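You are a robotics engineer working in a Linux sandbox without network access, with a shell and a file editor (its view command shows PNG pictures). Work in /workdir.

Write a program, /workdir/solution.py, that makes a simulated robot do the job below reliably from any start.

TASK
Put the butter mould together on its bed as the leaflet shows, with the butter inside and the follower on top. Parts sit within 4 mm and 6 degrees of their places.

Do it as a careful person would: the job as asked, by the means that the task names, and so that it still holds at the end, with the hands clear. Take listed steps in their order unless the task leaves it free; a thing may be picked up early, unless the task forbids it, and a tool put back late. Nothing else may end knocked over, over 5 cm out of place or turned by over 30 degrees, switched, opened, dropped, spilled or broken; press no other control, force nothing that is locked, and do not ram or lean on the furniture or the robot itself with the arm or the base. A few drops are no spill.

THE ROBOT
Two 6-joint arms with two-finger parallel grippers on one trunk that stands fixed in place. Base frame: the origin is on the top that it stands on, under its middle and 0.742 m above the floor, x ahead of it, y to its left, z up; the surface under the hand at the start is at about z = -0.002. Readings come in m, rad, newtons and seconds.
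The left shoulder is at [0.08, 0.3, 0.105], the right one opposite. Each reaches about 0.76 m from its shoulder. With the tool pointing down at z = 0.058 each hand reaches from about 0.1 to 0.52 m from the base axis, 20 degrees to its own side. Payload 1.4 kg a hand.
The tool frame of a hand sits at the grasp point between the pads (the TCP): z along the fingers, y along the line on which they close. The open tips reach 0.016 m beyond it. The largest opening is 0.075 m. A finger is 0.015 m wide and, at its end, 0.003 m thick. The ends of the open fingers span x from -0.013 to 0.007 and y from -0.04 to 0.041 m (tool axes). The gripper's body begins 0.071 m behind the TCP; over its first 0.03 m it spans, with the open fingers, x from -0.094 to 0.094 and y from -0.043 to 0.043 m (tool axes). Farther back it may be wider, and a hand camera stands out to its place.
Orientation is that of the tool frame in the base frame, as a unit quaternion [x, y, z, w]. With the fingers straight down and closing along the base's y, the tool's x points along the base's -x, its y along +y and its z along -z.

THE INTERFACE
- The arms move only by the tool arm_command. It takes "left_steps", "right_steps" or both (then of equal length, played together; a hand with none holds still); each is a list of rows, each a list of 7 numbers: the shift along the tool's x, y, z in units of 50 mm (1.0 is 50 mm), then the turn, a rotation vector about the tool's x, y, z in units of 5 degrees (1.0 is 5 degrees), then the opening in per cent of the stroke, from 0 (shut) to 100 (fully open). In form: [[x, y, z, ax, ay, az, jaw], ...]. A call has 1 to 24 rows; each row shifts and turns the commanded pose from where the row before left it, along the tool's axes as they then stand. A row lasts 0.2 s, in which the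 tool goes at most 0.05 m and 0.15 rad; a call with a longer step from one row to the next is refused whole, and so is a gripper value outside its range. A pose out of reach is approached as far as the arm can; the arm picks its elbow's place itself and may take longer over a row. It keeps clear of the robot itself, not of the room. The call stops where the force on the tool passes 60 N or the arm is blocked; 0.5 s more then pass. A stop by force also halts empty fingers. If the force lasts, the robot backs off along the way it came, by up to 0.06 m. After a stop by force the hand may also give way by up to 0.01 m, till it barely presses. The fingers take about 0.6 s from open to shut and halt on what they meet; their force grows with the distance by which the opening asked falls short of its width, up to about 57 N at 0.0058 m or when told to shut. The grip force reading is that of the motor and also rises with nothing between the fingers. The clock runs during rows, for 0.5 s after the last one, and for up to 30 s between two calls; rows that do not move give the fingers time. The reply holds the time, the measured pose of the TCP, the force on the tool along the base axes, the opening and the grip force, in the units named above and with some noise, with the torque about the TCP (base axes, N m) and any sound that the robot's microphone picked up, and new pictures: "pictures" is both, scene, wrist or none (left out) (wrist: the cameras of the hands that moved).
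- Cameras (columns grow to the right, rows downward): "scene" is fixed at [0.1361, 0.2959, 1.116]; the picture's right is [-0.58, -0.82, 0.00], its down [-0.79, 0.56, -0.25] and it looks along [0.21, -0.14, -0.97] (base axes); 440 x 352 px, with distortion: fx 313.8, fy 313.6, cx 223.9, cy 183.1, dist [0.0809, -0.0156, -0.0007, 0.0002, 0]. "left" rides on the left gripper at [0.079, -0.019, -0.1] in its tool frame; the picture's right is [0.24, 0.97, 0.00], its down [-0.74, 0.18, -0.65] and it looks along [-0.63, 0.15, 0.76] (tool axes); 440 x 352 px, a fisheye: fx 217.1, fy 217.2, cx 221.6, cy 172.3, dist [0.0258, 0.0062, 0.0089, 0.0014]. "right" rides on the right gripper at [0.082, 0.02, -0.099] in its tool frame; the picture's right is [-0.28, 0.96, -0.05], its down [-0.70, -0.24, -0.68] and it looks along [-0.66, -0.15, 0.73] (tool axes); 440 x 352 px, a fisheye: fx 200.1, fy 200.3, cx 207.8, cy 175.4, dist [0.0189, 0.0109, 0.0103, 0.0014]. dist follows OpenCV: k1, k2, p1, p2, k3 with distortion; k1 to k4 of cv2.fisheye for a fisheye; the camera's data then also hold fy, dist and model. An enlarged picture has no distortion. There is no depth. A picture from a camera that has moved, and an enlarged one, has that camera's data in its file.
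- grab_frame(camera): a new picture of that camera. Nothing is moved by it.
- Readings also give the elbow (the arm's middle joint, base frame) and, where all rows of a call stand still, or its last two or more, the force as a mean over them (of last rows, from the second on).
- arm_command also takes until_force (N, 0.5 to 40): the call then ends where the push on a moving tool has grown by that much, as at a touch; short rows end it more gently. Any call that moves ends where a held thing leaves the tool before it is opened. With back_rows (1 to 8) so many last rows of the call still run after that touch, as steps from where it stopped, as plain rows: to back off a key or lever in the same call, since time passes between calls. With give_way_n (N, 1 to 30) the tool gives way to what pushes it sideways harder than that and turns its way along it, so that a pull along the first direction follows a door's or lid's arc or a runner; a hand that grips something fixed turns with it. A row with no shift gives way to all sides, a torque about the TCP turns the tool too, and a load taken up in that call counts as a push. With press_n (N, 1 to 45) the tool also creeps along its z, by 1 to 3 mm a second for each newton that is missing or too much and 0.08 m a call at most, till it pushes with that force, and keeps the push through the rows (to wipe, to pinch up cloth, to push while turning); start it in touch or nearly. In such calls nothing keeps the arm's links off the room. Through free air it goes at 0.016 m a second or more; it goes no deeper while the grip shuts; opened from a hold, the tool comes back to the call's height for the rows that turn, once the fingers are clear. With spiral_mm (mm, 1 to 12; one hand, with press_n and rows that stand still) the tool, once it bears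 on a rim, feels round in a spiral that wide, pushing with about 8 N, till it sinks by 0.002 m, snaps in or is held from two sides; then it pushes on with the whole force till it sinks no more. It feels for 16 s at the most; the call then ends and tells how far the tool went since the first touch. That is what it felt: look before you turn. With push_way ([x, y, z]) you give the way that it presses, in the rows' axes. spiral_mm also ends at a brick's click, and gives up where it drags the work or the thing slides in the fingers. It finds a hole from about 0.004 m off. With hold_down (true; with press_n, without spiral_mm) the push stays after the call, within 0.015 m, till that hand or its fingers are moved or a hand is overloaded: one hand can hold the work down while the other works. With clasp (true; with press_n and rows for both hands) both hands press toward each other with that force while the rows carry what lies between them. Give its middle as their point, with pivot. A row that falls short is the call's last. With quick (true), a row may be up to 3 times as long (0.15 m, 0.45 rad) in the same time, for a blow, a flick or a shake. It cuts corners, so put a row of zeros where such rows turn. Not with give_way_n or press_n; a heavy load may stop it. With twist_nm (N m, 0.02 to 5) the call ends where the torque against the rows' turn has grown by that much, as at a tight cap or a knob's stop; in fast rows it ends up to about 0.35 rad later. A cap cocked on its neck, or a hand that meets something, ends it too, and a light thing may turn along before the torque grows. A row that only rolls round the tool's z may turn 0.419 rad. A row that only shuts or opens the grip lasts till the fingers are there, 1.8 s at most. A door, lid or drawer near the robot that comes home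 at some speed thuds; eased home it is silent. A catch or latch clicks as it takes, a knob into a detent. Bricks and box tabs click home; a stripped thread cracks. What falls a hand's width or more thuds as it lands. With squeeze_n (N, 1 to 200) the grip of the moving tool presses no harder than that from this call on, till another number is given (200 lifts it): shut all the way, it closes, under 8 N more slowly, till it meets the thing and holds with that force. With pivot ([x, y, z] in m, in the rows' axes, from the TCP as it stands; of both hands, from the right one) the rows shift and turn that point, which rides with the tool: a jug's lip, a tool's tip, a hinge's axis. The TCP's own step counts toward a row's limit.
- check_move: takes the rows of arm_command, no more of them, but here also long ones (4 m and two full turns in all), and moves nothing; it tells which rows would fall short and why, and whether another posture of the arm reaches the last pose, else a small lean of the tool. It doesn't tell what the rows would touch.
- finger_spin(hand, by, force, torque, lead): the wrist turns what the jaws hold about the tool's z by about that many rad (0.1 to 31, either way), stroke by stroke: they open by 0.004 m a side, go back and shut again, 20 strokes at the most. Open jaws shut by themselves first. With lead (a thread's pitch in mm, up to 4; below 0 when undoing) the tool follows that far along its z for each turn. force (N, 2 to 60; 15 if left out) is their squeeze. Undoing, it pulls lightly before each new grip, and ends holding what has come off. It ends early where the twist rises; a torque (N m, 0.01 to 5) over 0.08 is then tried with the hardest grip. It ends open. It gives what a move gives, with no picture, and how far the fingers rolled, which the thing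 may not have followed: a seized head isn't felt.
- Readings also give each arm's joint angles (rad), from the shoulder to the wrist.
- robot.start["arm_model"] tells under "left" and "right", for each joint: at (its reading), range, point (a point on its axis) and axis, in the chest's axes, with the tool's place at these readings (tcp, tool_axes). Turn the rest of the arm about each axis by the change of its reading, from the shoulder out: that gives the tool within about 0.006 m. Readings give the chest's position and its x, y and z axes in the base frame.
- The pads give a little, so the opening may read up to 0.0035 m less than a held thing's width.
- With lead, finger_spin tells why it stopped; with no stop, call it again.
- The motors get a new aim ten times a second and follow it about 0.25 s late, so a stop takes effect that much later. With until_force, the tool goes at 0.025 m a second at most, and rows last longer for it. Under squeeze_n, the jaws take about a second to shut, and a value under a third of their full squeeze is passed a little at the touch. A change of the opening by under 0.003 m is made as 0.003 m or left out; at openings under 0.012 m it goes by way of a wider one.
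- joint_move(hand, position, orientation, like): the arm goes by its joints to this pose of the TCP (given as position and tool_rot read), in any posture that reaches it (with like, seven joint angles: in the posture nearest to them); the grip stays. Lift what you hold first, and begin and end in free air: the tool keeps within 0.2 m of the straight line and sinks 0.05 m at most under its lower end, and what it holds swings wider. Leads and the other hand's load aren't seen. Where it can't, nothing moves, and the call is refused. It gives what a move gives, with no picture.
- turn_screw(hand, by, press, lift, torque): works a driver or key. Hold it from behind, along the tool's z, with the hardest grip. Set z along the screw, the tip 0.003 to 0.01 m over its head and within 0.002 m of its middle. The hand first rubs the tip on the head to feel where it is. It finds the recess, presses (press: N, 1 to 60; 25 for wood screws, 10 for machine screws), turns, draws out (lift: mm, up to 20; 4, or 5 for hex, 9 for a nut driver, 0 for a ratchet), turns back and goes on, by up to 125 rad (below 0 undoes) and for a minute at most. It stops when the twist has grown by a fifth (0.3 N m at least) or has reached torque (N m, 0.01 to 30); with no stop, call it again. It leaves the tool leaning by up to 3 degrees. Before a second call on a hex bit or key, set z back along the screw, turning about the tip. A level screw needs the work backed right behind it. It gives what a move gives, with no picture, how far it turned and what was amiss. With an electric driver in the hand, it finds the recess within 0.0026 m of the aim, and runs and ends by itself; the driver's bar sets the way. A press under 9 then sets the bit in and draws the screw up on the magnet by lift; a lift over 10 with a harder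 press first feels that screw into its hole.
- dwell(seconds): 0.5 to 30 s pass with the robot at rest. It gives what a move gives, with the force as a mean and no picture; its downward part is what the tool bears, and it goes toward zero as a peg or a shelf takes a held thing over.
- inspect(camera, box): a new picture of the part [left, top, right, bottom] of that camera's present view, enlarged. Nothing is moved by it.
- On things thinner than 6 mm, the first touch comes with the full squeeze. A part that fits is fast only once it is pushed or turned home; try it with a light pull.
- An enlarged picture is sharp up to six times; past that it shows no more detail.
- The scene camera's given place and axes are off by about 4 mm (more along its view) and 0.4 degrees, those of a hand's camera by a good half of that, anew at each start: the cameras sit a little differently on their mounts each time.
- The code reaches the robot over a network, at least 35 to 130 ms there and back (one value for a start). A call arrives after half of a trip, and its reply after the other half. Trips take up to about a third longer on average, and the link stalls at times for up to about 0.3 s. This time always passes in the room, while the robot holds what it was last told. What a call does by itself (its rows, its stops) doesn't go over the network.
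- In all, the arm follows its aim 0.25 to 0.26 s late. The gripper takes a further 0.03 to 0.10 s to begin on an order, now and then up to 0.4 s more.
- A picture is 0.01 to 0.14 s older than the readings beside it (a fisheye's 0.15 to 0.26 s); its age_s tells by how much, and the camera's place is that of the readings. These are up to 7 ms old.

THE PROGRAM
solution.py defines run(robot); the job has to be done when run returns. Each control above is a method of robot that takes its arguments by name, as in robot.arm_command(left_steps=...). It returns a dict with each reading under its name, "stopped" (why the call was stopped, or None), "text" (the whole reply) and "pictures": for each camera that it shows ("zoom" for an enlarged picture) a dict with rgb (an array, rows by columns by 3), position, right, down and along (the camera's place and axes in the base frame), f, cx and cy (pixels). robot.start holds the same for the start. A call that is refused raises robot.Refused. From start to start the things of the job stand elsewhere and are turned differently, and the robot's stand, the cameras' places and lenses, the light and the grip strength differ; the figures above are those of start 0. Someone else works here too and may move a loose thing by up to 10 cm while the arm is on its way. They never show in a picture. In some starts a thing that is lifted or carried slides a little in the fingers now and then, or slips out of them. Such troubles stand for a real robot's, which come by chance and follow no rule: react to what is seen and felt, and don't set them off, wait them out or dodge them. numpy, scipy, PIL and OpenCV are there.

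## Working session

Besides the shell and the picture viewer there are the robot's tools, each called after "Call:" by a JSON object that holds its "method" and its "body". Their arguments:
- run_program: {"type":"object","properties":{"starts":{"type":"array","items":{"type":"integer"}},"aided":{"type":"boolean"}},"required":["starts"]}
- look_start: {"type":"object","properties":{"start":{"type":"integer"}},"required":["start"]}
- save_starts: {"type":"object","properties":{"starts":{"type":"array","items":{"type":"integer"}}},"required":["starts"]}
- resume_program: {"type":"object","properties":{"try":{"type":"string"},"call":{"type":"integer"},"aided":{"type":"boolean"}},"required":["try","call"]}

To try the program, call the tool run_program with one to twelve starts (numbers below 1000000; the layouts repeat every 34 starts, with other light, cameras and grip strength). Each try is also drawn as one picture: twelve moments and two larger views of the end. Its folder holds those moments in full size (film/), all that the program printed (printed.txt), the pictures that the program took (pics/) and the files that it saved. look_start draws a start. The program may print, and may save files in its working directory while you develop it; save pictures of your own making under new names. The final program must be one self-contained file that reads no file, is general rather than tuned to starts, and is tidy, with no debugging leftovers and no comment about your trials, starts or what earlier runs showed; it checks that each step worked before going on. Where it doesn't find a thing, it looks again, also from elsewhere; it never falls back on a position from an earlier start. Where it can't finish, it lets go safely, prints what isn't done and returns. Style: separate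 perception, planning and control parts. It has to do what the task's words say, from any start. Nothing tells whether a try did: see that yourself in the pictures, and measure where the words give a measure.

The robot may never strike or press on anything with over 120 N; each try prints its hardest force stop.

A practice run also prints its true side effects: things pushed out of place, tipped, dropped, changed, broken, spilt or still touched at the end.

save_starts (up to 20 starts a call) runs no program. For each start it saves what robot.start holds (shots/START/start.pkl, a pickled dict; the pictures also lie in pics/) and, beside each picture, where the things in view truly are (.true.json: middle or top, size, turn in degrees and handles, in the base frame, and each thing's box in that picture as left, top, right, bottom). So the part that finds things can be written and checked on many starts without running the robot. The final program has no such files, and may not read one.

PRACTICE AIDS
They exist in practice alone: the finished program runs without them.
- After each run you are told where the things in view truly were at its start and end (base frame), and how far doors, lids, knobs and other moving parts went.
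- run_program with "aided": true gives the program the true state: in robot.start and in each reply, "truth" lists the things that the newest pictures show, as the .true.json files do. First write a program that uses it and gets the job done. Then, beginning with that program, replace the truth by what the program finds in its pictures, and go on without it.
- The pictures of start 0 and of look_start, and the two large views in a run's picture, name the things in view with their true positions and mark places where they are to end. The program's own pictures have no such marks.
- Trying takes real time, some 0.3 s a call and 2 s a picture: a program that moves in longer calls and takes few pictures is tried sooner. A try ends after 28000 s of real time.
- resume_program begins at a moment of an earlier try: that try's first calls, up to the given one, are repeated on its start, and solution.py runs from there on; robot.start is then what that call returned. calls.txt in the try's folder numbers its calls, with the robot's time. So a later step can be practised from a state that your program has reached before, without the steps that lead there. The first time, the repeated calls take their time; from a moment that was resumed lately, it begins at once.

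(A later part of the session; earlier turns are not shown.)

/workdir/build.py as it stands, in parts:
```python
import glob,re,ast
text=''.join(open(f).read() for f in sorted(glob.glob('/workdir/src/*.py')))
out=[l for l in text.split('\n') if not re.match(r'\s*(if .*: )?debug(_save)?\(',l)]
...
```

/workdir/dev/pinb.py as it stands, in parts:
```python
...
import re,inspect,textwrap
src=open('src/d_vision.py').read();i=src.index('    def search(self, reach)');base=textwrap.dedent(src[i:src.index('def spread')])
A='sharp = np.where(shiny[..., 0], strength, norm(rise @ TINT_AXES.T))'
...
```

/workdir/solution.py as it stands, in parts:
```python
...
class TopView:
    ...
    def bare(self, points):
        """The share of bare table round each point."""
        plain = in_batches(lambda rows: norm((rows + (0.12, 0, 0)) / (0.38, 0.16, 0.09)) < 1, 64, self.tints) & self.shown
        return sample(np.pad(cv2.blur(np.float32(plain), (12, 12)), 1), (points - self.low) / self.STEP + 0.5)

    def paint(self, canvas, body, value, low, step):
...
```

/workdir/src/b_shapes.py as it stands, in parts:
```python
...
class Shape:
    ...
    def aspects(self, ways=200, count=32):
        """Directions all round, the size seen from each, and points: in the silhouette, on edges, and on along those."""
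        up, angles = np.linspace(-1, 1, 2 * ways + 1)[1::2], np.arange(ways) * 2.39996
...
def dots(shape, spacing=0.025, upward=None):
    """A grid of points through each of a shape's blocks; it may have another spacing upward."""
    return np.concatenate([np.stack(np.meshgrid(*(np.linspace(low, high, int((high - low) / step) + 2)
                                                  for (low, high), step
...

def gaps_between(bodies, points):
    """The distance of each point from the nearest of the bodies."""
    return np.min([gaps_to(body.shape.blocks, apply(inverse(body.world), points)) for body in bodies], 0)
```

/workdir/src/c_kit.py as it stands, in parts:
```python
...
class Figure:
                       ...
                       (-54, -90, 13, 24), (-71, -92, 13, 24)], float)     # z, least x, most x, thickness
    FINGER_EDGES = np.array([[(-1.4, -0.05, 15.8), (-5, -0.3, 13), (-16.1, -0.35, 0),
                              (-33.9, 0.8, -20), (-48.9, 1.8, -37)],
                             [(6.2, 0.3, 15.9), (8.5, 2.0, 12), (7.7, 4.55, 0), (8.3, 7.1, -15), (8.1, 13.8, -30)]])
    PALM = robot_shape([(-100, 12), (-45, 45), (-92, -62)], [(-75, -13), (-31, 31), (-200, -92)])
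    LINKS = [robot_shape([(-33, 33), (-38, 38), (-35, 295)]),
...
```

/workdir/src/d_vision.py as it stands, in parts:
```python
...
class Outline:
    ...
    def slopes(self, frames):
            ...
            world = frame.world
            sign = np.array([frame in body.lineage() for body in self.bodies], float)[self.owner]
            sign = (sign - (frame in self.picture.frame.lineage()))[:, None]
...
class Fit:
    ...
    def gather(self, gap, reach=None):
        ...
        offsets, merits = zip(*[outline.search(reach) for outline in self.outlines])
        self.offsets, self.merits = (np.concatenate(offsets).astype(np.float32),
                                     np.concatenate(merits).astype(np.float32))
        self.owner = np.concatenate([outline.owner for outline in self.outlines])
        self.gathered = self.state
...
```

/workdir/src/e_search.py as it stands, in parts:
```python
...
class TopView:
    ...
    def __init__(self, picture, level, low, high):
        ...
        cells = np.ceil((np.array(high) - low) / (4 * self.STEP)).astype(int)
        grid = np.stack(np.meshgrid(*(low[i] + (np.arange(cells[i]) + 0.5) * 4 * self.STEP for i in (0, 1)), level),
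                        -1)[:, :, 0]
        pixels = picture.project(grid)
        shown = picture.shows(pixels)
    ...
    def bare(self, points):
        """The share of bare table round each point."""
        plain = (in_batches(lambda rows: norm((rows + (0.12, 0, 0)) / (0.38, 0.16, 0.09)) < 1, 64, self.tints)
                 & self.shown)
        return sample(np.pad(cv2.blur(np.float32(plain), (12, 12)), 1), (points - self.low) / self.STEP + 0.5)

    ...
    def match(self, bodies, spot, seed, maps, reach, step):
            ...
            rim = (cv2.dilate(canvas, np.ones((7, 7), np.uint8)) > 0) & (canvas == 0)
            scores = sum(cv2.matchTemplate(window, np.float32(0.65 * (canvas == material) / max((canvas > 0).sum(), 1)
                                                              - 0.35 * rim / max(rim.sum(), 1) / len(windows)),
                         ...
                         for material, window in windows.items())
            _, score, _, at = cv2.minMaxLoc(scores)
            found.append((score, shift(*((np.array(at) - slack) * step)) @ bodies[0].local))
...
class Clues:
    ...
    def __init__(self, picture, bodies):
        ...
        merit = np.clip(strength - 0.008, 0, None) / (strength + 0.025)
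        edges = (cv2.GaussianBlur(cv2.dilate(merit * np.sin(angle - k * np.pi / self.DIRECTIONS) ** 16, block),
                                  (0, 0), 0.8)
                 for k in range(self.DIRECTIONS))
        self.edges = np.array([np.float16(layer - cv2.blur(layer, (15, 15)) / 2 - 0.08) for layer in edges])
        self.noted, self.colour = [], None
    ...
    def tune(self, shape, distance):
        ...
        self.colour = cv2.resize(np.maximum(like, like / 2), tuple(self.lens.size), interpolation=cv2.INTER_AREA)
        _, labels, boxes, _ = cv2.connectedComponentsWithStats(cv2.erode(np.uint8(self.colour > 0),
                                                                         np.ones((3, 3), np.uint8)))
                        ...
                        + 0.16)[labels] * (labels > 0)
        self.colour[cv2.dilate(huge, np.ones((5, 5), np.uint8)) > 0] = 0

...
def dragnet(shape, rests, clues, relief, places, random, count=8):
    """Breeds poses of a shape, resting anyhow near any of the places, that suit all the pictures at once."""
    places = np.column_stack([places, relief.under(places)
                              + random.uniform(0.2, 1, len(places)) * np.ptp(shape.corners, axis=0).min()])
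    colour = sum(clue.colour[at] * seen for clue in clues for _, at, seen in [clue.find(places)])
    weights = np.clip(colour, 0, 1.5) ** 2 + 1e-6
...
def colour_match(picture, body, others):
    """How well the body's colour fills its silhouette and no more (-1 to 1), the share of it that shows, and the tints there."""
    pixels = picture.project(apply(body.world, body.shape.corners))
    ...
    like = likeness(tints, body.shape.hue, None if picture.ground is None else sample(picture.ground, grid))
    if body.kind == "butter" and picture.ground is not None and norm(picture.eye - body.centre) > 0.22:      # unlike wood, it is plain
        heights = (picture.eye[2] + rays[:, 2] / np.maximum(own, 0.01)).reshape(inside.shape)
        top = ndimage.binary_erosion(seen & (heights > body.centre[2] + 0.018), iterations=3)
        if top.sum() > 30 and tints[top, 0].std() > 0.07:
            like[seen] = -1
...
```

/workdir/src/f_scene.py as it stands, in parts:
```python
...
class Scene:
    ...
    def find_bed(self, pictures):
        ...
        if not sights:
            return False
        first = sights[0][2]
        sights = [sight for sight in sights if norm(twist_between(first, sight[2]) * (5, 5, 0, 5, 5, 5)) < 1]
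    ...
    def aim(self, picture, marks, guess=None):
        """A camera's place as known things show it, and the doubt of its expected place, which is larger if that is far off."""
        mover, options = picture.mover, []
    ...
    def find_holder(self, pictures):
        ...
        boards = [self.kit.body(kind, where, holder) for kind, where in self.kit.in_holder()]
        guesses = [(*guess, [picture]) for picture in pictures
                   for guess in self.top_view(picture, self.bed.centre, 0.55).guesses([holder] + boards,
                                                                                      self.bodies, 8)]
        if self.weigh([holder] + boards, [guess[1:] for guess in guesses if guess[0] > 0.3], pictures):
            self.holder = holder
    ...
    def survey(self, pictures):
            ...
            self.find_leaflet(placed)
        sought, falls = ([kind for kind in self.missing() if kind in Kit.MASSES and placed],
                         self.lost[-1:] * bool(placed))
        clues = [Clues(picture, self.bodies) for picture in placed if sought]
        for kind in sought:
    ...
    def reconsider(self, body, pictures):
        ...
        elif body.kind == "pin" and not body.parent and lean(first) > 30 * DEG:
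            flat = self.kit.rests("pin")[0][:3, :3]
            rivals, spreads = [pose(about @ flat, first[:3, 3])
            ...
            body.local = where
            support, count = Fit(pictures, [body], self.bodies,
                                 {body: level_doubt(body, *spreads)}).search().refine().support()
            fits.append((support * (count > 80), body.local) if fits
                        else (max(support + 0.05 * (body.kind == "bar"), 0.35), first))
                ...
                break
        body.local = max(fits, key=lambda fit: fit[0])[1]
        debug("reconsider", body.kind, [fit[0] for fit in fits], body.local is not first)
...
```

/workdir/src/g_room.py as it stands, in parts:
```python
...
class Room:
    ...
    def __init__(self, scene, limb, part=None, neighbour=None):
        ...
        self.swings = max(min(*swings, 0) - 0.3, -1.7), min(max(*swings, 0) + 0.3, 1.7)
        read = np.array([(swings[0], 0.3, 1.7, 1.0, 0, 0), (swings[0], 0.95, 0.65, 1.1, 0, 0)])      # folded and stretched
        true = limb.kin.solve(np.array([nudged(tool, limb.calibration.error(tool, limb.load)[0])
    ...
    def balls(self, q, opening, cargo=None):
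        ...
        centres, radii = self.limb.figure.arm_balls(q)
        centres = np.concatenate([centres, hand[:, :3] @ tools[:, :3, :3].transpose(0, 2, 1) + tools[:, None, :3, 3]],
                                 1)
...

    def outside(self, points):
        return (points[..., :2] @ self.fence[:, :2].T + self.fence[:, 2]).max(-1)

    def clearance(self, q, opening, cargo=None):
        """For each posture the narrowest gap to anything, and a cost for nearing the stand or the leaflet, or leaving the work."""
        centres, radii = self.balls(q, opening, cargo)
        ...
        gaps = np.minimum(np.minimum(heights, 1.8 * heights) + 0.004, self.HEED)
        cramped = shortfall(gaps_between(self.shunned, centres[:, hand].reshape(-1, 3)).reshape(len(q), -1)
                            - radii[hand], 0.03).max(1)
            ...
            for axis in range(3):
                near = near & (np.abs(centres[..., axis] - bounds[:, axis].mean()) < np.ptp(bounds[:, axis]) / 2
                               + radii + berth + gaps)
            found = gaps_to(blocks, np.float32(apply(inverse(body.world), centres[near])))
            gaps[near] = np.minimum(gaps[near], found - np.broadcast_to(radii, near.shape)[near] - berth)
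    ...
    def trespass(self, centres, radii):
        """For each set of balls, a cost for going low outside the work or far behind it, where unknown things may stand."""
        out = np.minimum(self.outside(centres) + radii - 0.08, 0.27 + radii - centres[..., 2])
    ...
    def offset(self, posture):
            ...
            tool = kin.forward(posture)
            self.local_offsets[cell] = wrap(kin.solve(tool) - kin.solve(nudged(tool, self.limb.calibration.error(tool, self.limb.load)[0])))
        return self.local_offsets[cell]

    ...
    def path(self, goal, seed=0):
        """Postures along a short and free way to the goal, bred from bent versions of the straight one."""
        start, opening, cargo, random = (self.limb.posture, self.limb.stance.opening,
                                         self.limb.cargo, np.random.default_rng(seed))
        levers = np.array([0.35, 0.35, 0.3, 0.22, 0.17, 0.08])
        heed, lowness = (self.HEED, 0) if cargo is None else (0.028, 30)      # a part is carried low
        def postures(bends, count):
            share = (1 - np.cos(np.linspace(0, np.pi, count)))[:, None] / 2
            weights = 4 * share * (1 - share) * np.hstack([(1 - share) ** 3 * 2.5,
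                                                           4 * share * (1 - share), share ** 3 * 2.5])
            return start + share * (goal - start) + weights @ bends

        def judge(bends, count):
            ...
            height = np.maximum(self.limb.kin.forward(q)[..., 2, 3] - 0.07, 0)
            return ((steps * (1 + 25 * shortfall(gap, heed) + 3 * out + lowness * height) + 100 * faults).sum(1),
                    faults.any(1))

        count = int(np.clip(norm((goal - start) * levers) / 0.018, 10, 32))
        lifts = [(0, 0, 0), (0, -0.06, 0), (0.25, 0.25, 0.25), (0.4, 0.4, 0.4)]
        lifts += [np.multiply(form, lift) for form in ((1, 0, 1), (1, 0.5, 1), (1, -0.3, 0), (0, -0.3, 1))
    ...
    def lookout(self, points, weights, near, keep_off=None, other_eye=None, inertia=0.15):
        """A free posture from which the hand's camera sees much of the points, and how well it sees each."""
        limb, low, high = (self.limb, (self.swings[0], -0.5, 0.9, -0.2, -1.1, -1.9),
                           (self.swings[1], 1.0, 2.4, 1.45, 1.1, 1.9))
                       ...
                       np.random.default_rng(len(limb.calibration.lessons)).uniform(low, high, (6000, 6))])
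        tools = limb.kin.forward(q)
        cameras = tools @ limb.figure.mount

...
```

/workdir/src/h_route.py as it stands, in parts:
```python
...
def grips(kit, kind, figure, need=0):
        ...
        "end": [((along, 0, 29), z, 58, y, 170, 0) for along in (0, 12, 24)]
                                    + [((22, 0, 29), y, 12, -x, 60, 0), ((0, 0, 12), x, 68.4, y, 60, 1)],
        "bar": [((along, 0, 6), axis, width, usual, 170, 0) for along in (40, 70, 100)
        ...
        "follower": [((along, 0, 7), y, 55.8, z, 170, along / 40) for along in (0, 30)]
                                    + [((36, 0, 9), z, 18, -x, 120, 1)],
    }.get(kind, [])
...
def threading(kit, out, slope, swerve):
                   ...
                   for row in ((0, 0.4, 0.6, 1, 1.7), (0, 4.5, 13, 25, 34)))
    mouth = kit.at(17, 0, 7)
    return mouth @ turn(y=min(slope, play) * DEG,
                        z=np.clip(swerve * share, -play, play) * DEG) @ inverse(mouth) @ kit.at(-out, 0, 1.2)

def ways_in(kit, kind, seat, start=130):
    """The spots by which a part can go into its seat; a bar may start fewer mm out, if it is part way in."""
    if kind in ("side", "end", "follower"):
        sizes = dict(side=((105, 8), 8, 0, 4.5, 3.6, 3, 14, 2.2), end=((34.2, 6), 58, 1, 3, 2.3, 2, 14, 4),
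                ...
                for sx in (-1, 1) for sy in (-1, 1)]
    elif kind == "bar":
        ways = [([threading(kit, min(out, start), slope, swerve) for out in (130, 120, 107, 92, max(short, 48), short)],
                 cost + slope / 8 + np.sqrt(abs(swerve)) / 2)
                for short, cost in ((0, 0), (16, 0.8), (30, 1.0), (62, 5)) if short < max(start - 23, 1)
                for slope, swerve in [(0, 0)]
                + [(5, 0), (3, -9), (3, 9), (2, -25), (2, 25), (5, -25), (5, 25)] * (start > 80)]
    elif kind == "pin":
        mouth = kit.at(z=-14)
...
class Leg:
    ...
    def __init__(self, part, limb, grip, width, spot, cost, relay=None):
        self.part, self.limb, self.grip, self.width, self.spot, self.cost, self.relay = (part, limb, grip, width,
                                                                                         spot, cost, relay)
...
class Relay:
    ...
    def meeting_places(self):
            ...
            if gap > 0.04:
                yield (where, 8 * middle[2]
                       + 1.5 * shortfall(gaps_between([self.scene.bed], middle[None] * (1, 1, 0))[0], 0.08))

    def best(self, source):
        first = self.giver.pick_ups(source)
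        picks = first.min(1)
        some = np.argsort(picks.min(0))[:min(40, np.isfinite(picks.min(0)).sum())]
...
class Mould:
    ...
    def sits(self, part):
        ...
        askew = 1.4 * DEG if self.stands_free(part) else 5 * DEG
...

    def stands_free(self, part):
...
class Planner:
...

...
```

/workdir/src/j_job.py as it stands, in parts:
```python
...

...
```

```bash
cd /workdir && cat > /tmp/fix.py <<'EOF'
exec(open('/workdir/dev/ed.py').read())
sub('b_shapes.py','"""Directions all round, the size seen from each, and points: in the silhouette, on edges, and on along those."""',
 '"""Directions all round, the size seen from each, and points: in the silhouette, on edges and along those."""')
between('b_shapes.py','    return np.concatenate([np.stack(np.meshgrid(*(np.linspace(low','\n\ndef gaps_between',
'''    steps = spacing, spacing, upward or spacing
    axes = [[np.linspace(low, high, int((high - low) / step) + 2) for (low, high), step in zip(block, steps)]
            for block in shape.blocks]
    return np.concatenate([np.stack(np.meshgrid(*ticks), -1).reshape(-1, 3) for ticks in axes])
''')
between('c_kit.py','    FINGER_EDGES = ','    PALM',
'''    FINGER_EDGES = np.array([
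        [(-1.4, -0.05, 15.8), (-5, -0.3, 13), (-16.1, -0.35, 0), (-33.9, 0.8, -20), (-48.9, 1.8, -37)],
        [(6.2, 0.3, 15.9), (8.5, 2.0, 12), (7.7, 4.55, 0), (8.3, 7.1, -15), (8.1, 13.8, -30)]])
''')
between('d_vision.py','        self.offsets, self.merits = (','        self.owner = np.conc',
'''        self.offsets, self.merits = np.float32(np.concatenate(offsets)), np.float32(np.concatenate(merits))
''')
f='e_search.py'
between(f,'        grid = np.stack(np.meshgrid(*(low[i] + (np.arange(cells[i])','        pixels = picture.project(grid)',
'''        ticks = [low[i] + (np.arange(cells[i]) + 0.5) * 4 * self.STEP for i in (0, 1)]
        grid = np.stack(np.meshgrid(*ticks, level), -1)[:, :, 0]
''')
between(f,'        plain = (in_batches(','        return sample(np.pad',
'''        plain = in_batches(lambda rows: norm((rows + (0.12, 0, 0)) / (0.38, 0.16, 0.09)) < 1, 64, self.tints)
        plain &= self.shown
''')
between(f,'            scores = sum(cv2.matchTemplate(','            _, score, _, at',
'''            filled, around = max((canvas > 0).sum(), 1), 0.35 * rim / max(rim.sum(), 1) / len(windows)
            templates = {material: np.float32(0.65 * (canvas == material) / filled - around) for material in windows}
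            scores = sum(cv2.matchTemplate(windows[material], templates[material], cv2.TM_CCORR) for material in maps)
''')
between(f,'        edges = (cv2.GaussianBlur(cv2.dilate(merit','        self.edges = np.array(',
'''        layers = (merit * np.sin(angle - k * np.pi / self.DIRECTIONS) ** 16 for k in range(self.DIRECTIONS))
        edges = (cv2.GaussianBlur(cv2.dilate(layer, block), (0, 0), 0.8) for layer in layers)
''')
between(f,'        _, labels, boxes, _ = cv2.connectedComp','        self.colour[cv2.dilate(huge',
'''        patches = cv2.erode(np.uint8(self.colour > 0), np.ones((3, 3), np.uint8))
        _, labels, boxes, _ = cv2.connectedComponentsWithStats(patches)
        lengths = norm(boxes[:, 2:4]) * distance / self.lens.focal[0]
        huge = np.uint8(lengths > 2 * shape.radius + 0.16)[labels] * (labels > 0)
''')
between(f,'    places = np.column_stack([places, relief.under(places)','    colour = sum(clue',
'''    heights = relief.under(places) + random.uniform(0.2, 1, len(places)) * np.ptp(shape.corners, axis=0).min()
    places = np.column_stack([places, heights])
''')
sub(f,'''"""How well the body's colour fills its silhouette and no more (-1 to 1), the share of it that shows, and the tints there."""''',
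 '''"""How well a body's colour fills just its silhouette (-1 to 1), the share of it that shows, and its tints."""''')
sub(f,'''> 0.22:      # unlike wood, it is plain''','> 0.22:')
sub(f,'''tints[top, 0].std() > 0.07:''','''tints[top, 0].std() > 0.07:       # unlike wood, butter is plain''')
f='f_scene.py'
sub(f,'''"""A camera's place as known things show it, and the doubt of its expected place, which is larger if that is far off."""''',
 '''"""A camera's place as known things show it, and the doubt of its expected place: more if that is far off."""''')
between(f,'        guesses = [(*guess, [picture]) for picture in pictures','        if self.weigh([holder]',
'''        views = (self.top_view(picture, self.bed.centre, 0.55) for picture in pictures)
        guesses = [(*guess, [view.picture])
                   for view in views for guess in view.guesses([holder] + boards, self.bodies, 8)]
''')
between(f,'        sought, falls = (','        clues = [Clues(',
'''        sought = [kind for kind in self.missing() if kind in Kit.MASSES and placed]
        falls = self.lost[-1:] * bool(placed)
''')
between(f,'            flat = self.kit.rests("pin")[0][:3, :3]','        else:\n            return False',
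'''            flat, spreads = self.kit.rests("pin")[0][:3, :3], (4, (4, 4, 12))
            rivals = [pose(swing @ flat, first[:3, 3]) for swing in axis_turns(2, np.arange(0, 360, 30) * DEG)]
''')
sub(f,'''            support, count = Fit(pictures, [body], self.bodies,
                                 {body: level_doubt(body, *spreads)}).search().refine().support()
''','''            fit = Fit(pictures, [body], self.bodies, {body: level_doubt(body, *spreads)})
            support, count = fit.search().refine().support()
''')
sub(f,'body.local = max(fits, key=lambda fit: fit[0])[1]','body.local = max(fits, key=lambda option: option[0])[1]')
s=open('/workdir/src/'+f).read().replace('trials','guesses');open('/workdir/src/'+f,'w').write(s)
f='g_room.py'
sub(f,'''(swings[0], 0.95, 0.65, 1.1, 0, 0)])      # folded and stretched''','''(swings[0], 0.95, 0.65, 1.1, 0, 0)])    # folded, stretched''')
between(f,'        centres = np.concatenate([centres, hand[:, :3] @','\n    def outside',
'''        carried = hand[:, :3] @ tools[:, :3, :3].transpose(0, 2, 1) + tools[:, None, :3, 3]
        return np.float32(np.concatenate([centres, carried], 1)), np.float32(np.append(radii, hand[:, 3]))
''')
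sub(f,'"""For each posture the narrowest gap to anything, and a cost for nearing the stand or the leaflet, or leaving the work."""',
 '"""For each posture the narrowest gap, and a cost for nearing stand or leaflet, or for leaving the work."""')
between(f,'        cramped = shortfall(gaps_between(self.shunned','        for body in self.bodies',
'''        distances = gaps_between(self.shunned, centres[:, hand].reshape(-1, 3)).reshape(len(q), -1)
        cramped = shortfall(distances - radii[hand], 0.03).max(1)
''')
between(f,'                near = near & (np.abs(centres[..., axis]','            found = gaps_to(',
'''                reach = np.ptp(bounds[:, axis]) / 2 + radii + berth + gaps
                near = near & (np.abs(centres[..., axis] - bounds[:, axis].mean()) < reach)
''')
sub(f,'"""For each set of balls, a cost for going low outside the work or far behind it, where unknown things may stand."""',
 '"""For each set of balls, a cost for going low outside the work or far behind it, where things may stand."""')
sub(f,'''            self.local_offsets[cell] = wrap(kin.solve(tool) - kin.solve(nudged(tool, self.limb.calibration.error(tool, self.limb.load)[0])))
''','''            error = self.limb.calibration.error(tool, self.limb.load)[0]
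            self.local_offsets[cell] = wrap(kin.solve(tool) - kin.solve(nudged(tool, error)))
''')
between(f,'        start, opening, cargo, random = (','        levers = np.array',
'''        start, opening, cargo = self.limb.posture, self.limb.stance.opening, self.limb.cargo
        random = np.random.default_rng(seed)
''')
between(f,'            weights = 4 * share * (1 - share) * np.hstack','            return start + share',
'''            bulge = 4 * share * (1 - share)
            weights = bulge * np.hstack([(1 - share) ** 3 * 2.5, bulge, share ** 3 * 2.5])
''')
between(f,'            return ((steps * (1 + 25','\n        count = int(',
'''            efforts = steps * (1 + 25 * shortfall(gap, heed) + 3 * out + lowness * height)
            return (efforts + 100 * faults).sum(1), faults.any(1)
''')
between(f,'        limb, low, high = (self.limb','        tools = limb.kin.forward(q)\n        cameras',
'''        limb, random = self.limb, np.random.default_rng(len(self.limb.calibration.lessons))
        low, high = (self.swings[0], -0.5, 0.9, -0.2, -1.1, -1.9), (self.swings[1], 1.0, 2.4, 1.45, 1.1, 1.9)
        q = np.vstack([limb.posture, random.uniform(low, high, (6000, 6))])
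''')
f='h_route.py'
sub(f,'                                    + [((22, 0, 29)','               + [((22, 0, 29)')
sub(f,'                                    + [((36, 0, 9)','                    + [((36, 0, 9)')
between(f,'    mouth = kit.at(17, 0, 7)\n','\n\ndef ways_in',
'''    mouth, slant = kit.at(17, 0, 7), turn(y=min(slope, play) * DEG, z=np.clip(swerve * share, -play, play) * DEG)
    return mouth @ slant @ inverse(mouth) @ kit.at(-out, 0, 1.2)
''')
sub(f,'''    elif kind == "bar":
        ways = [([threading(''','''    elif kind == "bar":
        slants = [(0, 0)] + [(5, 0), (3, -9), (3, 9), (2, -25), (2, 25), (5, -25), (5, 25)] * (start > 80)
        ways = [([threading(''')
between(f,'                for slope, swerve in [(0, 0)]\n','    elif kind == "pin":','                for slope, swerve in slants]\n')
between(f,'        self.part, self.limb, self.grip, self.width, self.spot, self.cost, self.relay = (','\n\n',
'''        self.part, self.limb, self.grip, self.width = part, limb, grip, width
        self.spot, self.cost, self.relay = spot, cost, relay''')
between(f,'                yield (where, 8 * middle[2]','\n    def best(self, source):\n        first = self.giver',
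'''                beside = gaps_between([self.scene.bed], middle[None] * (1, 1, 0))[0]
                yield where, 8 * middle[2] + 1.5 * shortfall(beside, 0.08)
''')
between(f,'        return part.parent is None and any(norm(away * play)','\n    def stands_free',
'''        offsets = (self.offset(part, seat) for seat in self.seats(part.kind))
        return part.parent is None and any(norm(away * play) < 3.2 * MM and angle < askew for away, angle in offsets)
''')
between(f,'        router, found = Router(self.scene, part,\n','        room, points = router',
'''        holds = grips(self.scene.kit, part.kind, self.figure, 1 + self.overturned(part))
        router, found = Router(self.scene, part, holds), []
''')
between(f,'            return np.sum(np.maximum(0.002 - gaps_between(room.bodies','\n        worst =',
'''            swept = np.concatenate([apply(where, points) for where in track])
            return np.sum(np.maximum(0.002 - gaps_between(room.bodies, swept), 0))
''')
between(f,'        inertia = (1.5 if part.kind','        ways = [way for way',
'''        radii = norm((apply(part.local, points) - part.centre)[:, :2])
        inertia = (1.5 if part.kind == "butter" else 0.7) * (radii ** 2).mean()
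''')
f='j_job.py'
sub(f,'"""Leads the held part along its track and lets it go there, unless it has shifted so that a new plan is needed."""',
 '"""Leads the held part along its track and lets it go there, unless it has shifted and needs a new plan."""')
between(f,'            clearing = planner.clearing(part','            if clearing:',
'''            bound = min(cost, shove.cost + planner.DEAR) if shove else cost
            clearing = planner.clearing(part, mould.ways_in(part), bound)
''')
between(f,'        arm.glide(shift(*(apply(leaning, tips)','        part.local = leaning',
'''        across = shift(*(apply(leaning, tips) - apply(part.local, tips)))
        arm.glide(across @ part.local @ leg.grip @ shift(z=0.006), 2 * MM)
''')
EOF
python /tmp/fix.py && python build.py && awk 'length>120 {print NR": "$0}' solution.py; cat src/i_control.py
```

```text
3279 lines


# ======================================================================================
# Control
# ======================================================================================

def strides(start, goal, length, angle):
    """Poses that lead evenly to the goal, in steps of at most this length and angle."""
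    step = twist_between(start, goal)
    count = int(max(norm(step[:3]) / length, norm(step[3:]) / angle)) + 1
    return [blend(start, goal, k / count) for k in range(1, count)] + [goal]


class Arm:
    """Moves one arm. The soft joints stop short of their aim, so the aim is set ahead by a lead."""

    ROW_UNITS = np.array([0.05] * 3 + [5 * DEG] * 3)
    MOST_LEAD = np.array([6 * MM, 6 * MM, 8 * MM] + [1.5 * DEG] * 3)
    STIFFNESS = np.array([80, 80, 80, 10, 10, 10])      # N m for a radian, of each joint
    FRICTION = np.array([0.2, 0.42, 0.33, 0.22, 0.25, 0.21]) * DEG      # how far short of its aim a joint stops
    JAW_STIFFNESS = 6.5 / MM
    PAD_GIVE = (0, 2.8, 4.6, 8.7, 20), np.array([0, 1.4, 2.1, 3.1, 4]) * MM     # on butter, under so many newtons

    def __init__(self, robot, limb, limbs):
        self.robot, self.limb, self.limbs = robot, limb, limbs
        self.aim, self.jaw = limb.stance.read, 100.0
        self.rebase()

    def braced(self, q):
        """The aims with which the joints bear the held part in these postures."""
        if not self.limb.held:
            return q
        heights = self.limb.kin.forward(q[..., None, :] + 1e-4 * np.eye(7, 6))[..., 2, :] @ self.limb.held.local[:, 3]
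        return q + 9.81 * self.limb.load * (heights[..., :6] - heights[..., 6:]) / 1e-4 / self.STIFFNESS

    def rebase(self):
        """Counts from where the tool has come to rest."""
        self.target, self.lead = self.limb.stance.read, np.zeros(6)

    def aim_for(self, q, coming_from):
        """The aim with which the free arm comes to rest in a posture."""
        return self.limb.kin.forward(self.braced(q) + self.FRICTION * np.tanh((q - coming_from) / (0.15 * DEG)))

    def settle(self, before):
        """Makes good the drift of the robot's own record of the aim, after a free move from the given aim."""
        self.rebase()
        likely = self.aim_for(*self.limb.kin.solve(np.array([self.target, self.target @ inverse(self.aim) @ before])))
        self.aim = blend(self.aim, likely, np.clip(size_of(twist_between(self.aim, likely)) / (5 * MM), 0.5, 1))

    def play(self, aims, **options):
        kin = self.limb.kin
        aims = [aim if aim is self.aim else kin.forward(kin.confine(kin.solve(aim))) for aim in aims]
        aims = [aim for a, b in zip([self.aim] + aims, aims) for aim in strides(a, b, 0.048, 0.148)]
        for first in range(0, len(aims), 24):
            some = np.array([self.aim, *aims[first:first + 24]])
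            steps = twist_between(some[:-1], some[1:]).round(9) / self.ROW_UNITS
            self.send([[*map(float, step), self.jaw] for step in steps], some[-1], **options)

    def send(self, rows, aim, **options):
        """Has the robot run rows that end at the given aim."""
        try:
            reply = self.robot.arm_command(**{self.limb.hand + "_steps": rows}, **options)
        except self.robot.Refused as refusal:
            self.rebase()
            raise Trouble(str(refusal))
        for limb in self.limbs.values():
            limb.update(reply)
        fault = reply["stopped"] or "out of reach" in reply["text"] and "a pose was out of reach"
        self.aim = self.limb.reading(reply) if fault else aim
        if reply["stopped"] or size_of(twist_between(self.aim, aim)) > 12 * MM:
            self.rebase()
            raise Trouble(fault)

    def sweep(self, postures, pace=1.0):
        """Runs through joint readings, with a soft start and end."""
        kin = self.limb.kin
        poses = kin.forward(kin.confine(self.braced(postures)))
        poses[0] = self.aim
        steps = twist_between(poses[:-1], poses[1:])
        clock = np.append(0, np.cumsum(np.maximum(norm(steps[:, :3]) / 0.04, norm(steps[:, 3:]) / 0.14) + 1e-9)) / pace
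        count = int(clock[-1]) + 3
        speeds = np.minimum(np.minimum(np.arange(count) + 1, count - np.arange(count)), 3)
        places = np.interp(np.cumsum(speeds) / speeds.sum() * clock[-1], clock, np.arange(len(poses))) - 1e-9
        aims = [blend(poses[int(at)], poses[int(at) + 1], at % 1) for at in places]
        self.play(aims + aims[-1:])
        debug("swept", self.limb.hand, len(aims), md(twist_between(self.aim, self.limb.stance.read)))
        self.settle(aims[-3])

    def visit(self, postures):
        """Goes straight from one joint reading to the next."""
        stops = [self.limb.kin.solve(self.limb.stance.read)] + postures
        self.sweep(np.concatenate([np.linspace(a, b, 30) for a, b in zip(stops, stops[1:])]))

    def travel(self, path, pace=1.0):
        """Follows a planned path of true postures."""
        limb, kin = self.limb, self.limb.kin
        knots = np.linspace(0, len(path) - 1, 7).astype(int)
        offsets = (kin.solve(np.array([limb.stance.read, *map(limb.reading_for, kin.forward(path[knots[1:]]))]))
                   - path[knots])
        self.sweep(path + np.transpose([np.interp(np.arange(len(path)), knots, column) for column in offsets.T]), pace)

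    def miss(self):
        """From the reading to the target, along and about the world's axes."""
        read = self.limb.stance.read
        return np.append(self.target[:3, 3] - read[:3, 3], rotvec(self.target @ inverse(read)))

    def steer(self, target, tries, within, speed=0.008):
        self.target, miss = target, np.zeros(6)
        for _ in range(tries):
            plain = self.aim_for(*self.limb.kin.solve(np.array([target, self.limb.stance.read])))
            aim = pose(turn(*self.lead[3:])[:3, :3] @ plain[:3, :3], plain[:3, 3] + self.lead[:3])
            self.play(strides(self.aim, aim, speed, 8 * speed) + [aim])
            before, miss = miss, self.miss()
            gain = 0.35 if before[:3] @ miss[:3] < 0 else np.clip(size_of(miss) / (3.5 * MM), 0.35, 1)
            self.lead = np.clip(self.lead + gain * miss, -self.MOST_LEAD, self.MOST_LEAD)
            debug("steer", md(miss), md(self.lead))
            if size_of(miss) < within:
                break

    def glide(self, tool, within=np.inf):
        """Goes straight to a true pose through free air."""
        self.steer(self.limb.reading_for(tool), 5, within, 0.012)
        debug("glide", md(self.miss()), md(self.lead), REC.last[self.limb.hand + "_wrist_force"])
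        if norm(self.miss()[:3]) > within + 7 * MM:
            raise Trouble("the %s hand is held up" % self.limb.hand)

    def ease(self, tool, insist=True):
        """Leads the tool to a true pose through light touches; False where something stops it."""
        start, goal = self.target, self.limb.reading_for(tool)
        way = goal[:3, 3] - start[:3, 3]
        count = int(norm(way) / 0.008) + 1
        for k in range(1, count + 1):
            self.steer(blend(start, goal, k / count), 3 if k == count else 1, 1.0 * MM, 0.005)
            debug("ease", k, count, md(self.miss()), md(self.lead), REC.last[self.limb.hand + "_wrist_force"])
            if norm(self.miss()[:3]) > 5.5 * MM and not (insist and self.wiggle()):
                return False
        return True

    def wiggle(self):
        """Rocks the tool while it goes on pushing; True if that has freed it."""
        way, aim = unit(self.miss()[:3]), self.aim
        rocks = []
        for k in range(14):
            size = np.sin(np.pi * (k + 1) / 14)
            aside, about = (np.sin(k * rate + np.arange(3) * 2.1) * size for rate in (1.1, 0.75))
            rocks.append(shift(*np.cross(way, aside) * 6 * MM) @ aim @ turn(*about * 1.5 * DEG))
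        self.play(rocks)
        debug("wiggle", md(self.miss()), REC.last[self.limb.hand + "_wrist_force"])
        return norm(self.miss()[:3]) < 4 * MM

    def relax(self):
        """Takes the push off whatever the tool touches."""
        self.lead = np.zeros(6)
        self.steer(self.limb.stance.read, 1, np.inf)

    def open(self, width, **options):
        jaw = float(np.clip(100 * width / WIDEST, 0, 100))
        if abs(jaw - self.jaw) > 1:
            self.jaw = jaw
            self.play([self.aim], **options)

    def shut(self, squeeze):
        self.jaw = 0.0
        self.play([self.aim] * 3, squeeze_n=squeeze)
        self.await_fingers()

    def pinch(self, width, force):
        """Grips butter of at most this width with up to this force.

        Told to shut, the jaws would go in steps of 3 mm, which is too coarse. So they touch it ever deeper, from
        an open start each time, and are told to shut only to keep their grip. As they overdo any closing that
        is still due when they touch, each order is at once followed by a wider one, too near to be carried out.
        """
        span, wanted = width + 4 * MM, 3.3
        for _ in range(10):
            start, depth = self.notch(span), np.interp(wanted, *self.PAD_GIVE) + wanted / self.JAW_STIFFNESS
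            goal = start - np.floor((start - width + depth) / MM) * MM
            opening, felt = self.feel(goal + np.array([0.25, 1.45, 1.45]) * MM, 4)
            debug("pinch", width / MM, (width - goal) / MM, opening / MM, felt)
            width, wanted = opening + np.interp(felt, *self.PAD_GIVE), force
            if felt > force - 1.5:
                break
            with contextlib.suppress(Trouble):
                self.relax()
        self.shut(float(max(felt - 2.3, 1)))

    def notch(self, width):
        """Opens the jaws to about this width, and finds their setting more finely than it can be read.

        They travel in whole millimetres, so each order for a half shows on which side of a guess they stand.
        """
        setting = self.feel([width] * 2, 2)[0]
        for step, doubt in ((3.5, 0.16), (-3.5, 0.08), (3.5, 0.04)):
            setting += step * MM
            setting += np.sign(self.feel([setting] * 2, 1)[0] - setting) * (0.5 - doubt) * MM
        return setting

    def feel(self, widths, readings):
        """Sends the jaws to some openings in turn; gives the opening that they reach and their force."""
        jaws = [float(min(100 * width / WIDEST, 100)) for width in widths]
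        self.jaw = jaws[-1]
        with contextlib.suppress(Trouble):      # the robot may take a faint touch for a slip
            self.send([[0.0] * 6 + [jaw] for jaw in jaws], self.aim, squeeze_n=200)
        replies = [self.robot.dwell(seconds=0.5) for _ in range(readings)]
        return np.mean([[reply[self.limb.hand + name] for name in ("_grip_width", "_finger_force")]
                        for reply in replies], axis=0)

    def await_fingers(self):
        for _ in range(8):
            before = self.limb.stance.opening
            self.play([self.aim])
            if before - self.limb.stance.opening < MM:
                break
        debug("shut", self.limb.stance.opening / MM, REC.last[self.limb.hand + "_finger_force"])
```

```bash
cd /workdir && python - <<'EOF'
exec(open('/workdir/dev/ed.py').read())
sub('h_route.py','        slants = [(0, 0)] + [(5, 0)','        angles = [(0, 0)] + [(5, 0)')
sub('h_route.py','for slope, swerve in slants]','for slope, swerve in angles]')
EOF
python build.py; cat > dev/flake.py <<'EOF'
import ast,symtable,builtins,re,collections
text=open('/workdir/solution.py').read();top=symtable.symtable(text,'s','exec')
glob={s.get_name() for s in top.get_symbols() if s.is_assigned() or s.is_imported() or s.is_namespace()}
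def walk(t):
    for s in t.get_symbols():
        if s.is_global() and s.get_name() not in glob and not hasattr(builtins,s.get_name()): print('UNDEFINED',t.get_name(),s.get_name())
    for c in t.get_children(): walk(c)
walk(top)
tree=ast.parse(text);words=collections.Counter(re.findall(r'\w+',text))
for n in ast.walk(tree):
    if isinstance(n,(ast.FunctionDef,ast.ClassDef)) and words[n.name]<2 and n.name[:2]!='__': print('unused def',n.name)
    if isinstance(n,ast.FunctionDef):
        st={x.id for x in ast.walk(n) if isinstance(x,ast.Name) and isinstance(x.ctx,ast.Store)}|{a.arg for a in n.args.args}
        ld={x.id for x in ast.walk(n) if isinstance(x,ast.Name) and isinstance(x.ctx,ast.Load)}
        if st-ld-{'_','self'}: print('unused local',n.name,st-ld-{'_','self'})
loads={x.attr for x in ast.walk(tree) if isinstance(x,ast.Attribute) and isinstance(x.ctx,ast.Load)}|{x.id for x in ast.walk(tree) if isinstance(x,ast.Name) and isinstance(x.ctx,ast.Load)}
print('unused attrs',{x.attr for x in ast.walk(tree) if isinstance(x,ast.Attribute) and isinstance(x.ctx,ast.Store)}-loads)
print('unused defs',{n.name for n in ast.walk(tree) if isinstance(n,ast.FunctionDef)}-loads)
print('unused globals',glob-loads)
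EOF
python dev/flake.py; ls dev; cat dev/lib.py | head -60; cat mk.sh
```

```text
3279 lines
unused attrs set()
unused defs {'bar', 'pin', 'follower'}
unused globals set()
a4.py
ba.py
barp.py
basic.py
bw.py
cal.pkl
cal2.py
det.py
det2.py
e1.py
e2.py
e3.py
e4.py
ed.py
fall.py
fingers.py
flake.py
fric.py
geo.py
gp.py
h_air.py
h_butter.py
h_chk.py
h_deep.py
h_drop.py
h_fric.py
h_id.py
h_lift.py
h_map.py
h_pos.py
h_pre.py
h_sag.py
h_short.py
h_sq.py
h_time.py
h_wedge.py
harness.py
hue.py
hull.py
lib.py
look.py
lostv.py
main.py
mem.py
mksv.py
mon.sh
pinb.py
pinfit.py
pins.py
plan.py
pshapes.py
rect.py
replay.py
stat.py
stuck.py
syn.py
top.py
tr.py
wat.py
why.py
wrap.py
import sys,glob,pickle,json,time,os
sys.path.insert(0,'/workdir')
for f in sorted(glob.glob('/workdir/src/*.py'))+['/workdir/dev/harness.py']: exec(compile(open(f).read(),f,'exec'))
from mont import mont
VERB+=os.environ.get('V','').split()
def draw(pic,bodies,others=(),k=2,gain=1.3,text=None):
    o=Outline(pic,bodies,others,2.0)
    im=cv2.resize(np.clip(pic.rgb*gain,0,255).astype(np.uint8),None,fx=k,fy=k,interpolation=cv2.INTER_CUBIC)
    cols=[(0,255,0),(0,255,255),(255,0,255),(255,255,255),(80,140,255),(255,0,0)]
    for p,i in zip(o.pixels,o.owner):
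        x,y=np.rint((p+0.5)*k-0.5).astype(int); im[y,x]=cols[i%6]
        if k>1: im[y,x+1]=cols[i%6]
    if text: cv2.putText(im,text,(4,16),0,0.5,(255,255,0),1)
    return im
def saved(run,n,tag='look'): return restore(min(glob.glob('/workdir/runs/%s_start%s/%s_*'%(*run.split('_'),tag)),key=lambda f:abs(int(f[-8:-4])-int(n))))
def crop(p,b,others,k=3,size=420,text=None):
    im=np.pad(draw(p,[b],others,k),((size,size),(size,size),(0,0)));u=np.clip(np.int32(p.project(b.centre)*k),0,p.size*k)+size//2;im=im[u[1]:u[1]+size,u[0]:u[0]+size].copy()
    if text: cv2.putText(im,text,(4,16),0,0.5,(255,255,0),1)
    return im
#!/bin/bash
cd /workdir; echo "${1:-{\}}" > cfg.json; (cat src/*.py dev/harness.py; echo "CFG=$(cat cfg.json)"; cat dev/main.py) > solution.py; python -c "import ast;ast.parse(open('solution.py').read())"
```

```bash
cd /workdir && ls runs/068_start548 | grep -v -E "^(look|ck)_" ; cat > /tmp/eq.py <<'EOF'
import sys,glob,pickle,json,time,os
sys.path.insert(0,'/workdir')
for f in sorted(glob.glob(sys.argv[1]+'/*.py'))+['/workdir/dev/harness.py']: exec(compile(open(f).read(),f,'exec'))
scene,pictures=restore(sorted(glob.glob('/workdir/runs/068_start548/survey_*'))[0])
scene.survey(pictures)
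for b in scene.bodies: print(b.kind,b.centre.round(5))
pl=Planner(scene);m=Mould(scene)
for kind in ('side','bar','butter'):
    p=scene.of_kind(kind)[0];leg=pl.carry(p,m.ways_in(p));print(kind,leg and (leg.cost,leg.grip.sum()),m.sits(p))
    s=pl.shove(p,50);print(s and s.cost)
    if leg:
        l=leg.limb;o=[x for x in scene.cameras.limbs.values() if x is not l][0]
        room=Room(scene,l,None,Room(scene,o).bulk([o.posture],0.07))
        try: print(room.path(l.kin.solve(p.world@leg.grip@shift(z=-0.05))).sum())
        except Trouble as e: print(e)
        pts=apply(p.world,dots(p.shape));print(room.lookout(pts,np.ones(len(pts)),0.3)[0],room.offset(l.posture))
print(sum(c for w,c in Relay(scene,scene.of_kind('bar')[0],pl.figure,0).meeting_places()))
EOF
OMP_NUM_THREADS=1 python /tmp/eq.py /tmp/src_069 > /tmp/eq_a.txt 2>&1 & OMP_NUM_THREADS=1 python /tmp/eq.py /workdir/src > /tmp/eq_b.txt 2>&1; wait; diff /tmp/eq_a.txt /tmp/eq_b.txt && echo SAME; tail -32 /tmp/eq_b.txt | cut -c1-200
```

```text
calls.txt
film
film.png
log.txt
printed.txt
solution.py
survey_0043.pkl
survey_0644.pkl
truth.json
SAME
bed [0.34 0.19 0.01]
holder [0.48 0.05 0.  ]
side [0.48 0.05 0.03]
side [0.51 0.01 0.03]
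end [0.49 0.13 0.03]
end [0.4  0.06 0.03]
leaflet [0.85 0.23 0.13]
butter [0.35 0.38 0.02]
follower [0.51 0.45 0.02]
block [0.13 0.09 0.01]
bar [0.29 0.01 0.01]
bar [ 0.3  -0.16  0.01]
pin [0.14 0.17 0.  ]
pin [0.19 0.06 0.  ]
side (np.float64(0.5437568417404534), np.float64(0.17378095777321367)) False
None
162.4858529785247
[-0.07 -0.05  2.11  0.5   0.53 -1.72] [ 0.02  0.03 -0.01  0.05  0.04  0.04]
bar (np.float64(2.658501260996191), np.float64(-1.9549656068101213)) False
None
138.15864707194424
[-1.34 -0.34  2.28  0.6  -0.43  1.7 ] [ 0.02  0.03 -0.01  0.05  0.04  0.04]
butter (np.float64(0.13768596165794242), np.float64(0.07131454441006535)) False
None
147.51072787415976
[-0.06 -0.02  1.68  1.43 -0.37 -0.66] [ 0.02  0.03 -0.01  0.05  0.04  0.04]
584.889818686366
```

```bash
cd /workdir && cat dev/tr.py; grep -h -E "released butter|placed butter" runs/06[3-8]_*/log.txt | cut -c1-150 | tail -90
```

```text
# tr.py 018_343 side 120 140 : truth track (changes only)
import json,sys
r,k,a,b=sys.argv[1:5];T=json.load(open('/workdir/runs/%s_start%s/truth.json'%tuple(r.split('_'))));last=None
for n,t in T:
    if int(a)<=n<=int(b) and t:
        o=[(*[round(v*1000) for v in x['centre']],round(x['yaw']),x['tilt']) for x in t if k in x['name']]
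        if o!=last: print(n,o)
        last=o
138 355 placed butter True [-0.08 0.76 0.72] 0.55
144 362 released butter [[[1.74 0.30 0.36] 0.71]]
319 549 placed butter True [0.54 0.14 0.56] 0.11
325 557 released butter [[[-1.16 1.29 0.37] 0.45]]
98 303 released butter []
186 409 released butter []
286 531 placed butter True [-0.01 -0.53 -0.06] 0.36
292 540 released butter [[[-0.29 0.16 0.19] 0.79]]
138 362 placed butter True [0.03 -0.32 -0.21] 0.46
144 369 released butter [[[-0.54 1.43 0.42] 1.81]]
122 331 placed butter True [0.36 0.42 0.48] 0.23
128 338 released butter [[[0.34 0.03 0.45] 0.45]]
346 573 placed butter True [1.27 -0.01 0.17] 0.44
352 580 released butter [[[0.86 0.22 0.35] 0.83]]
229 463 placed butter True [-1.50 -0.02 0.39] 0.40
235 470 released butter [[[2.54 -1.65 0.35] 1.57]]
247 478 placed butter True [2.30 -3.64 -0.33] 0.85
272 513 placed butter True [1.16 -2.77 -0.14] 0.65
278 520 released butter [[[-0.54 -3.32 0.35] 0.72]]
957 1966 placed butter True [-0.29 -0.22 -0.05] 0.10
963 1974 released butter [[[-0.40 0.00 0.71] 1.05]]
915 2098 placed butter True [-0.71 0.95 0.63] 0.67
921 2105 released butter []
997 2209 placed butter True [0.36 -0.13 -0.50] 0.40
1003 2220 released butter [[[1.12 1.71 -0.01] 1.79]]
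1118 2227 placed butter True [0.52 0.77 0.08] 0.08
1124 2235 released butter [[[1.65 -0.10 0.03] 1.26]]
1245 2662 placed butter True [-0.02 -0.60 -0.37] 0.55
1251 2670 released butter [[[-1.96 0.38 -0.09] 0.27]]
850 1721 placed butter True [0.72 -0.33 -0.02] 0.12
856 1732 released butter [[[1.03 -0.22 -0.04] 0.16]]
733 1472 placed butter True [0.29 0.65 0.82] 0.51
739 1478 released butter []
825 1595 placed butter True [-0.62 -0.94 -0.00] 0.19
831 1606 released butter [[[-5.29 -0.99 -1.01] 1.96]]
978 2322 placed butter True [0.74 0.85 1.16] 1.28
984 2332 released butter [[[1.41 0.51 -0.05] 1.15]]
840 2000 placed butter True [-0.09 -0.15 0.59] 0.42
846 2010 released butter [[[-1.13 0.43 -0.12] 2.07]]
1129 2164 placed butter True [0.13 -0.30 0.23] 0.30
1135 2175 released butter [[[0.16 1.59 0.05] 1.20]]
1089 1995 placed butter True [0.30 1.60 0.85] 1.76
1095 2002 released butter [[[-1.78 -1.94 0.23] 0.98]]
846 1666 placed butter True [0.95 -0.48 -0.13] 0.59
852 1674 released butter [[[-1.54 0.68 -0.02] 0.72]]
755 1449 placed butter True [0.24 -0.45 0.85] 0.21
761 1461 released butter [[[0.35 -0.53 -0.12] 1.66]]
829 1687 placed butter True [0.39 0.18 0.11] 0.19
835 1697 released butter [[[2.43 2.61 0.50] 0.33]]
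950 1888 placed butter True [-0.84 -1.02 1.98] 1.61
956 1895 released butter [[[1.59 -0.76 -0.05] 1.24]]
742 1468 placed butter True [0.07 -0.17 1.29] 0.35
748 1478 released butter [[[0.49 -1.06 0.37] 1.32]]
699 1441 placed butter True [-0.33 -0.79 -0.01] 0.15
705 1453 released butter [[[2.30 0.62 -0.09] 1.19]]
913 1756 placed butter True [-0.81 -0.83 -0.80] 1.96
919 1764 released butter [[[0.29 0.28 -0.04] 0.47]]
777 1553 placed butter True [-0.50 1.10 0.45] 0.22
783 1561 released butter [[[-0.78 0.82 -0.04] 1.52]]
781 1544 placed butter True [-1.37 -1.57 2.82] 0.38
786 1552 released butter []
934 1752 placed butter True [0.10 -0.58 1.15] 0.55
940 1762 released butter [[[-1.86 -0.51 -0.16] 1.30]]
903 1826 placed butter True [-0.69 -0.76 -0.01] 1.60
909 1835 released butter [[[-4.16 -0.79 -0.67] 2.17]]
820 1631 placed butter True [-0.99 -0.45 0.73] 0.22
826 1638 released butter []
926 1771 placed butter True [-0.11 -0.87 -0.20] 2.82
932 1781 released butter [[[-0.71 -1.20 -0.01] 2.21]]
772 1480 placed butter True [1.42 1.08 2.94] 0.80
778 1489 released butter [[[0.13 0.35 0.46] 1.48]]
788 1564 placed butter True [1.20 0.53 -0.07] 1.93
794 1574 released butter [[[-0.34 0.72 0.22] 0.32]]
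883 1945 placed butter True [-0.30 -0.21 -0.19] 1.15
889 1952 released butter [[[0.29 0.13 0.35] 0.71]]
772 1485 placed butter True [-0.49 -0.35 0.87] 0.93
778 1500 released butter [[[1.44 1.19 0.16] 1.29]]
774 1600 placed butter True [0.55 0.30 0.58] 0.33
780 1611 released butter [[[-0.19 0.03 -0.05] 0.20]]
737 1405 placed butter True [0.56 0.44 -0.32] 2.26
743 1417 released butter [[[-1.61 -1.38 -0.60] 0.15]]
```

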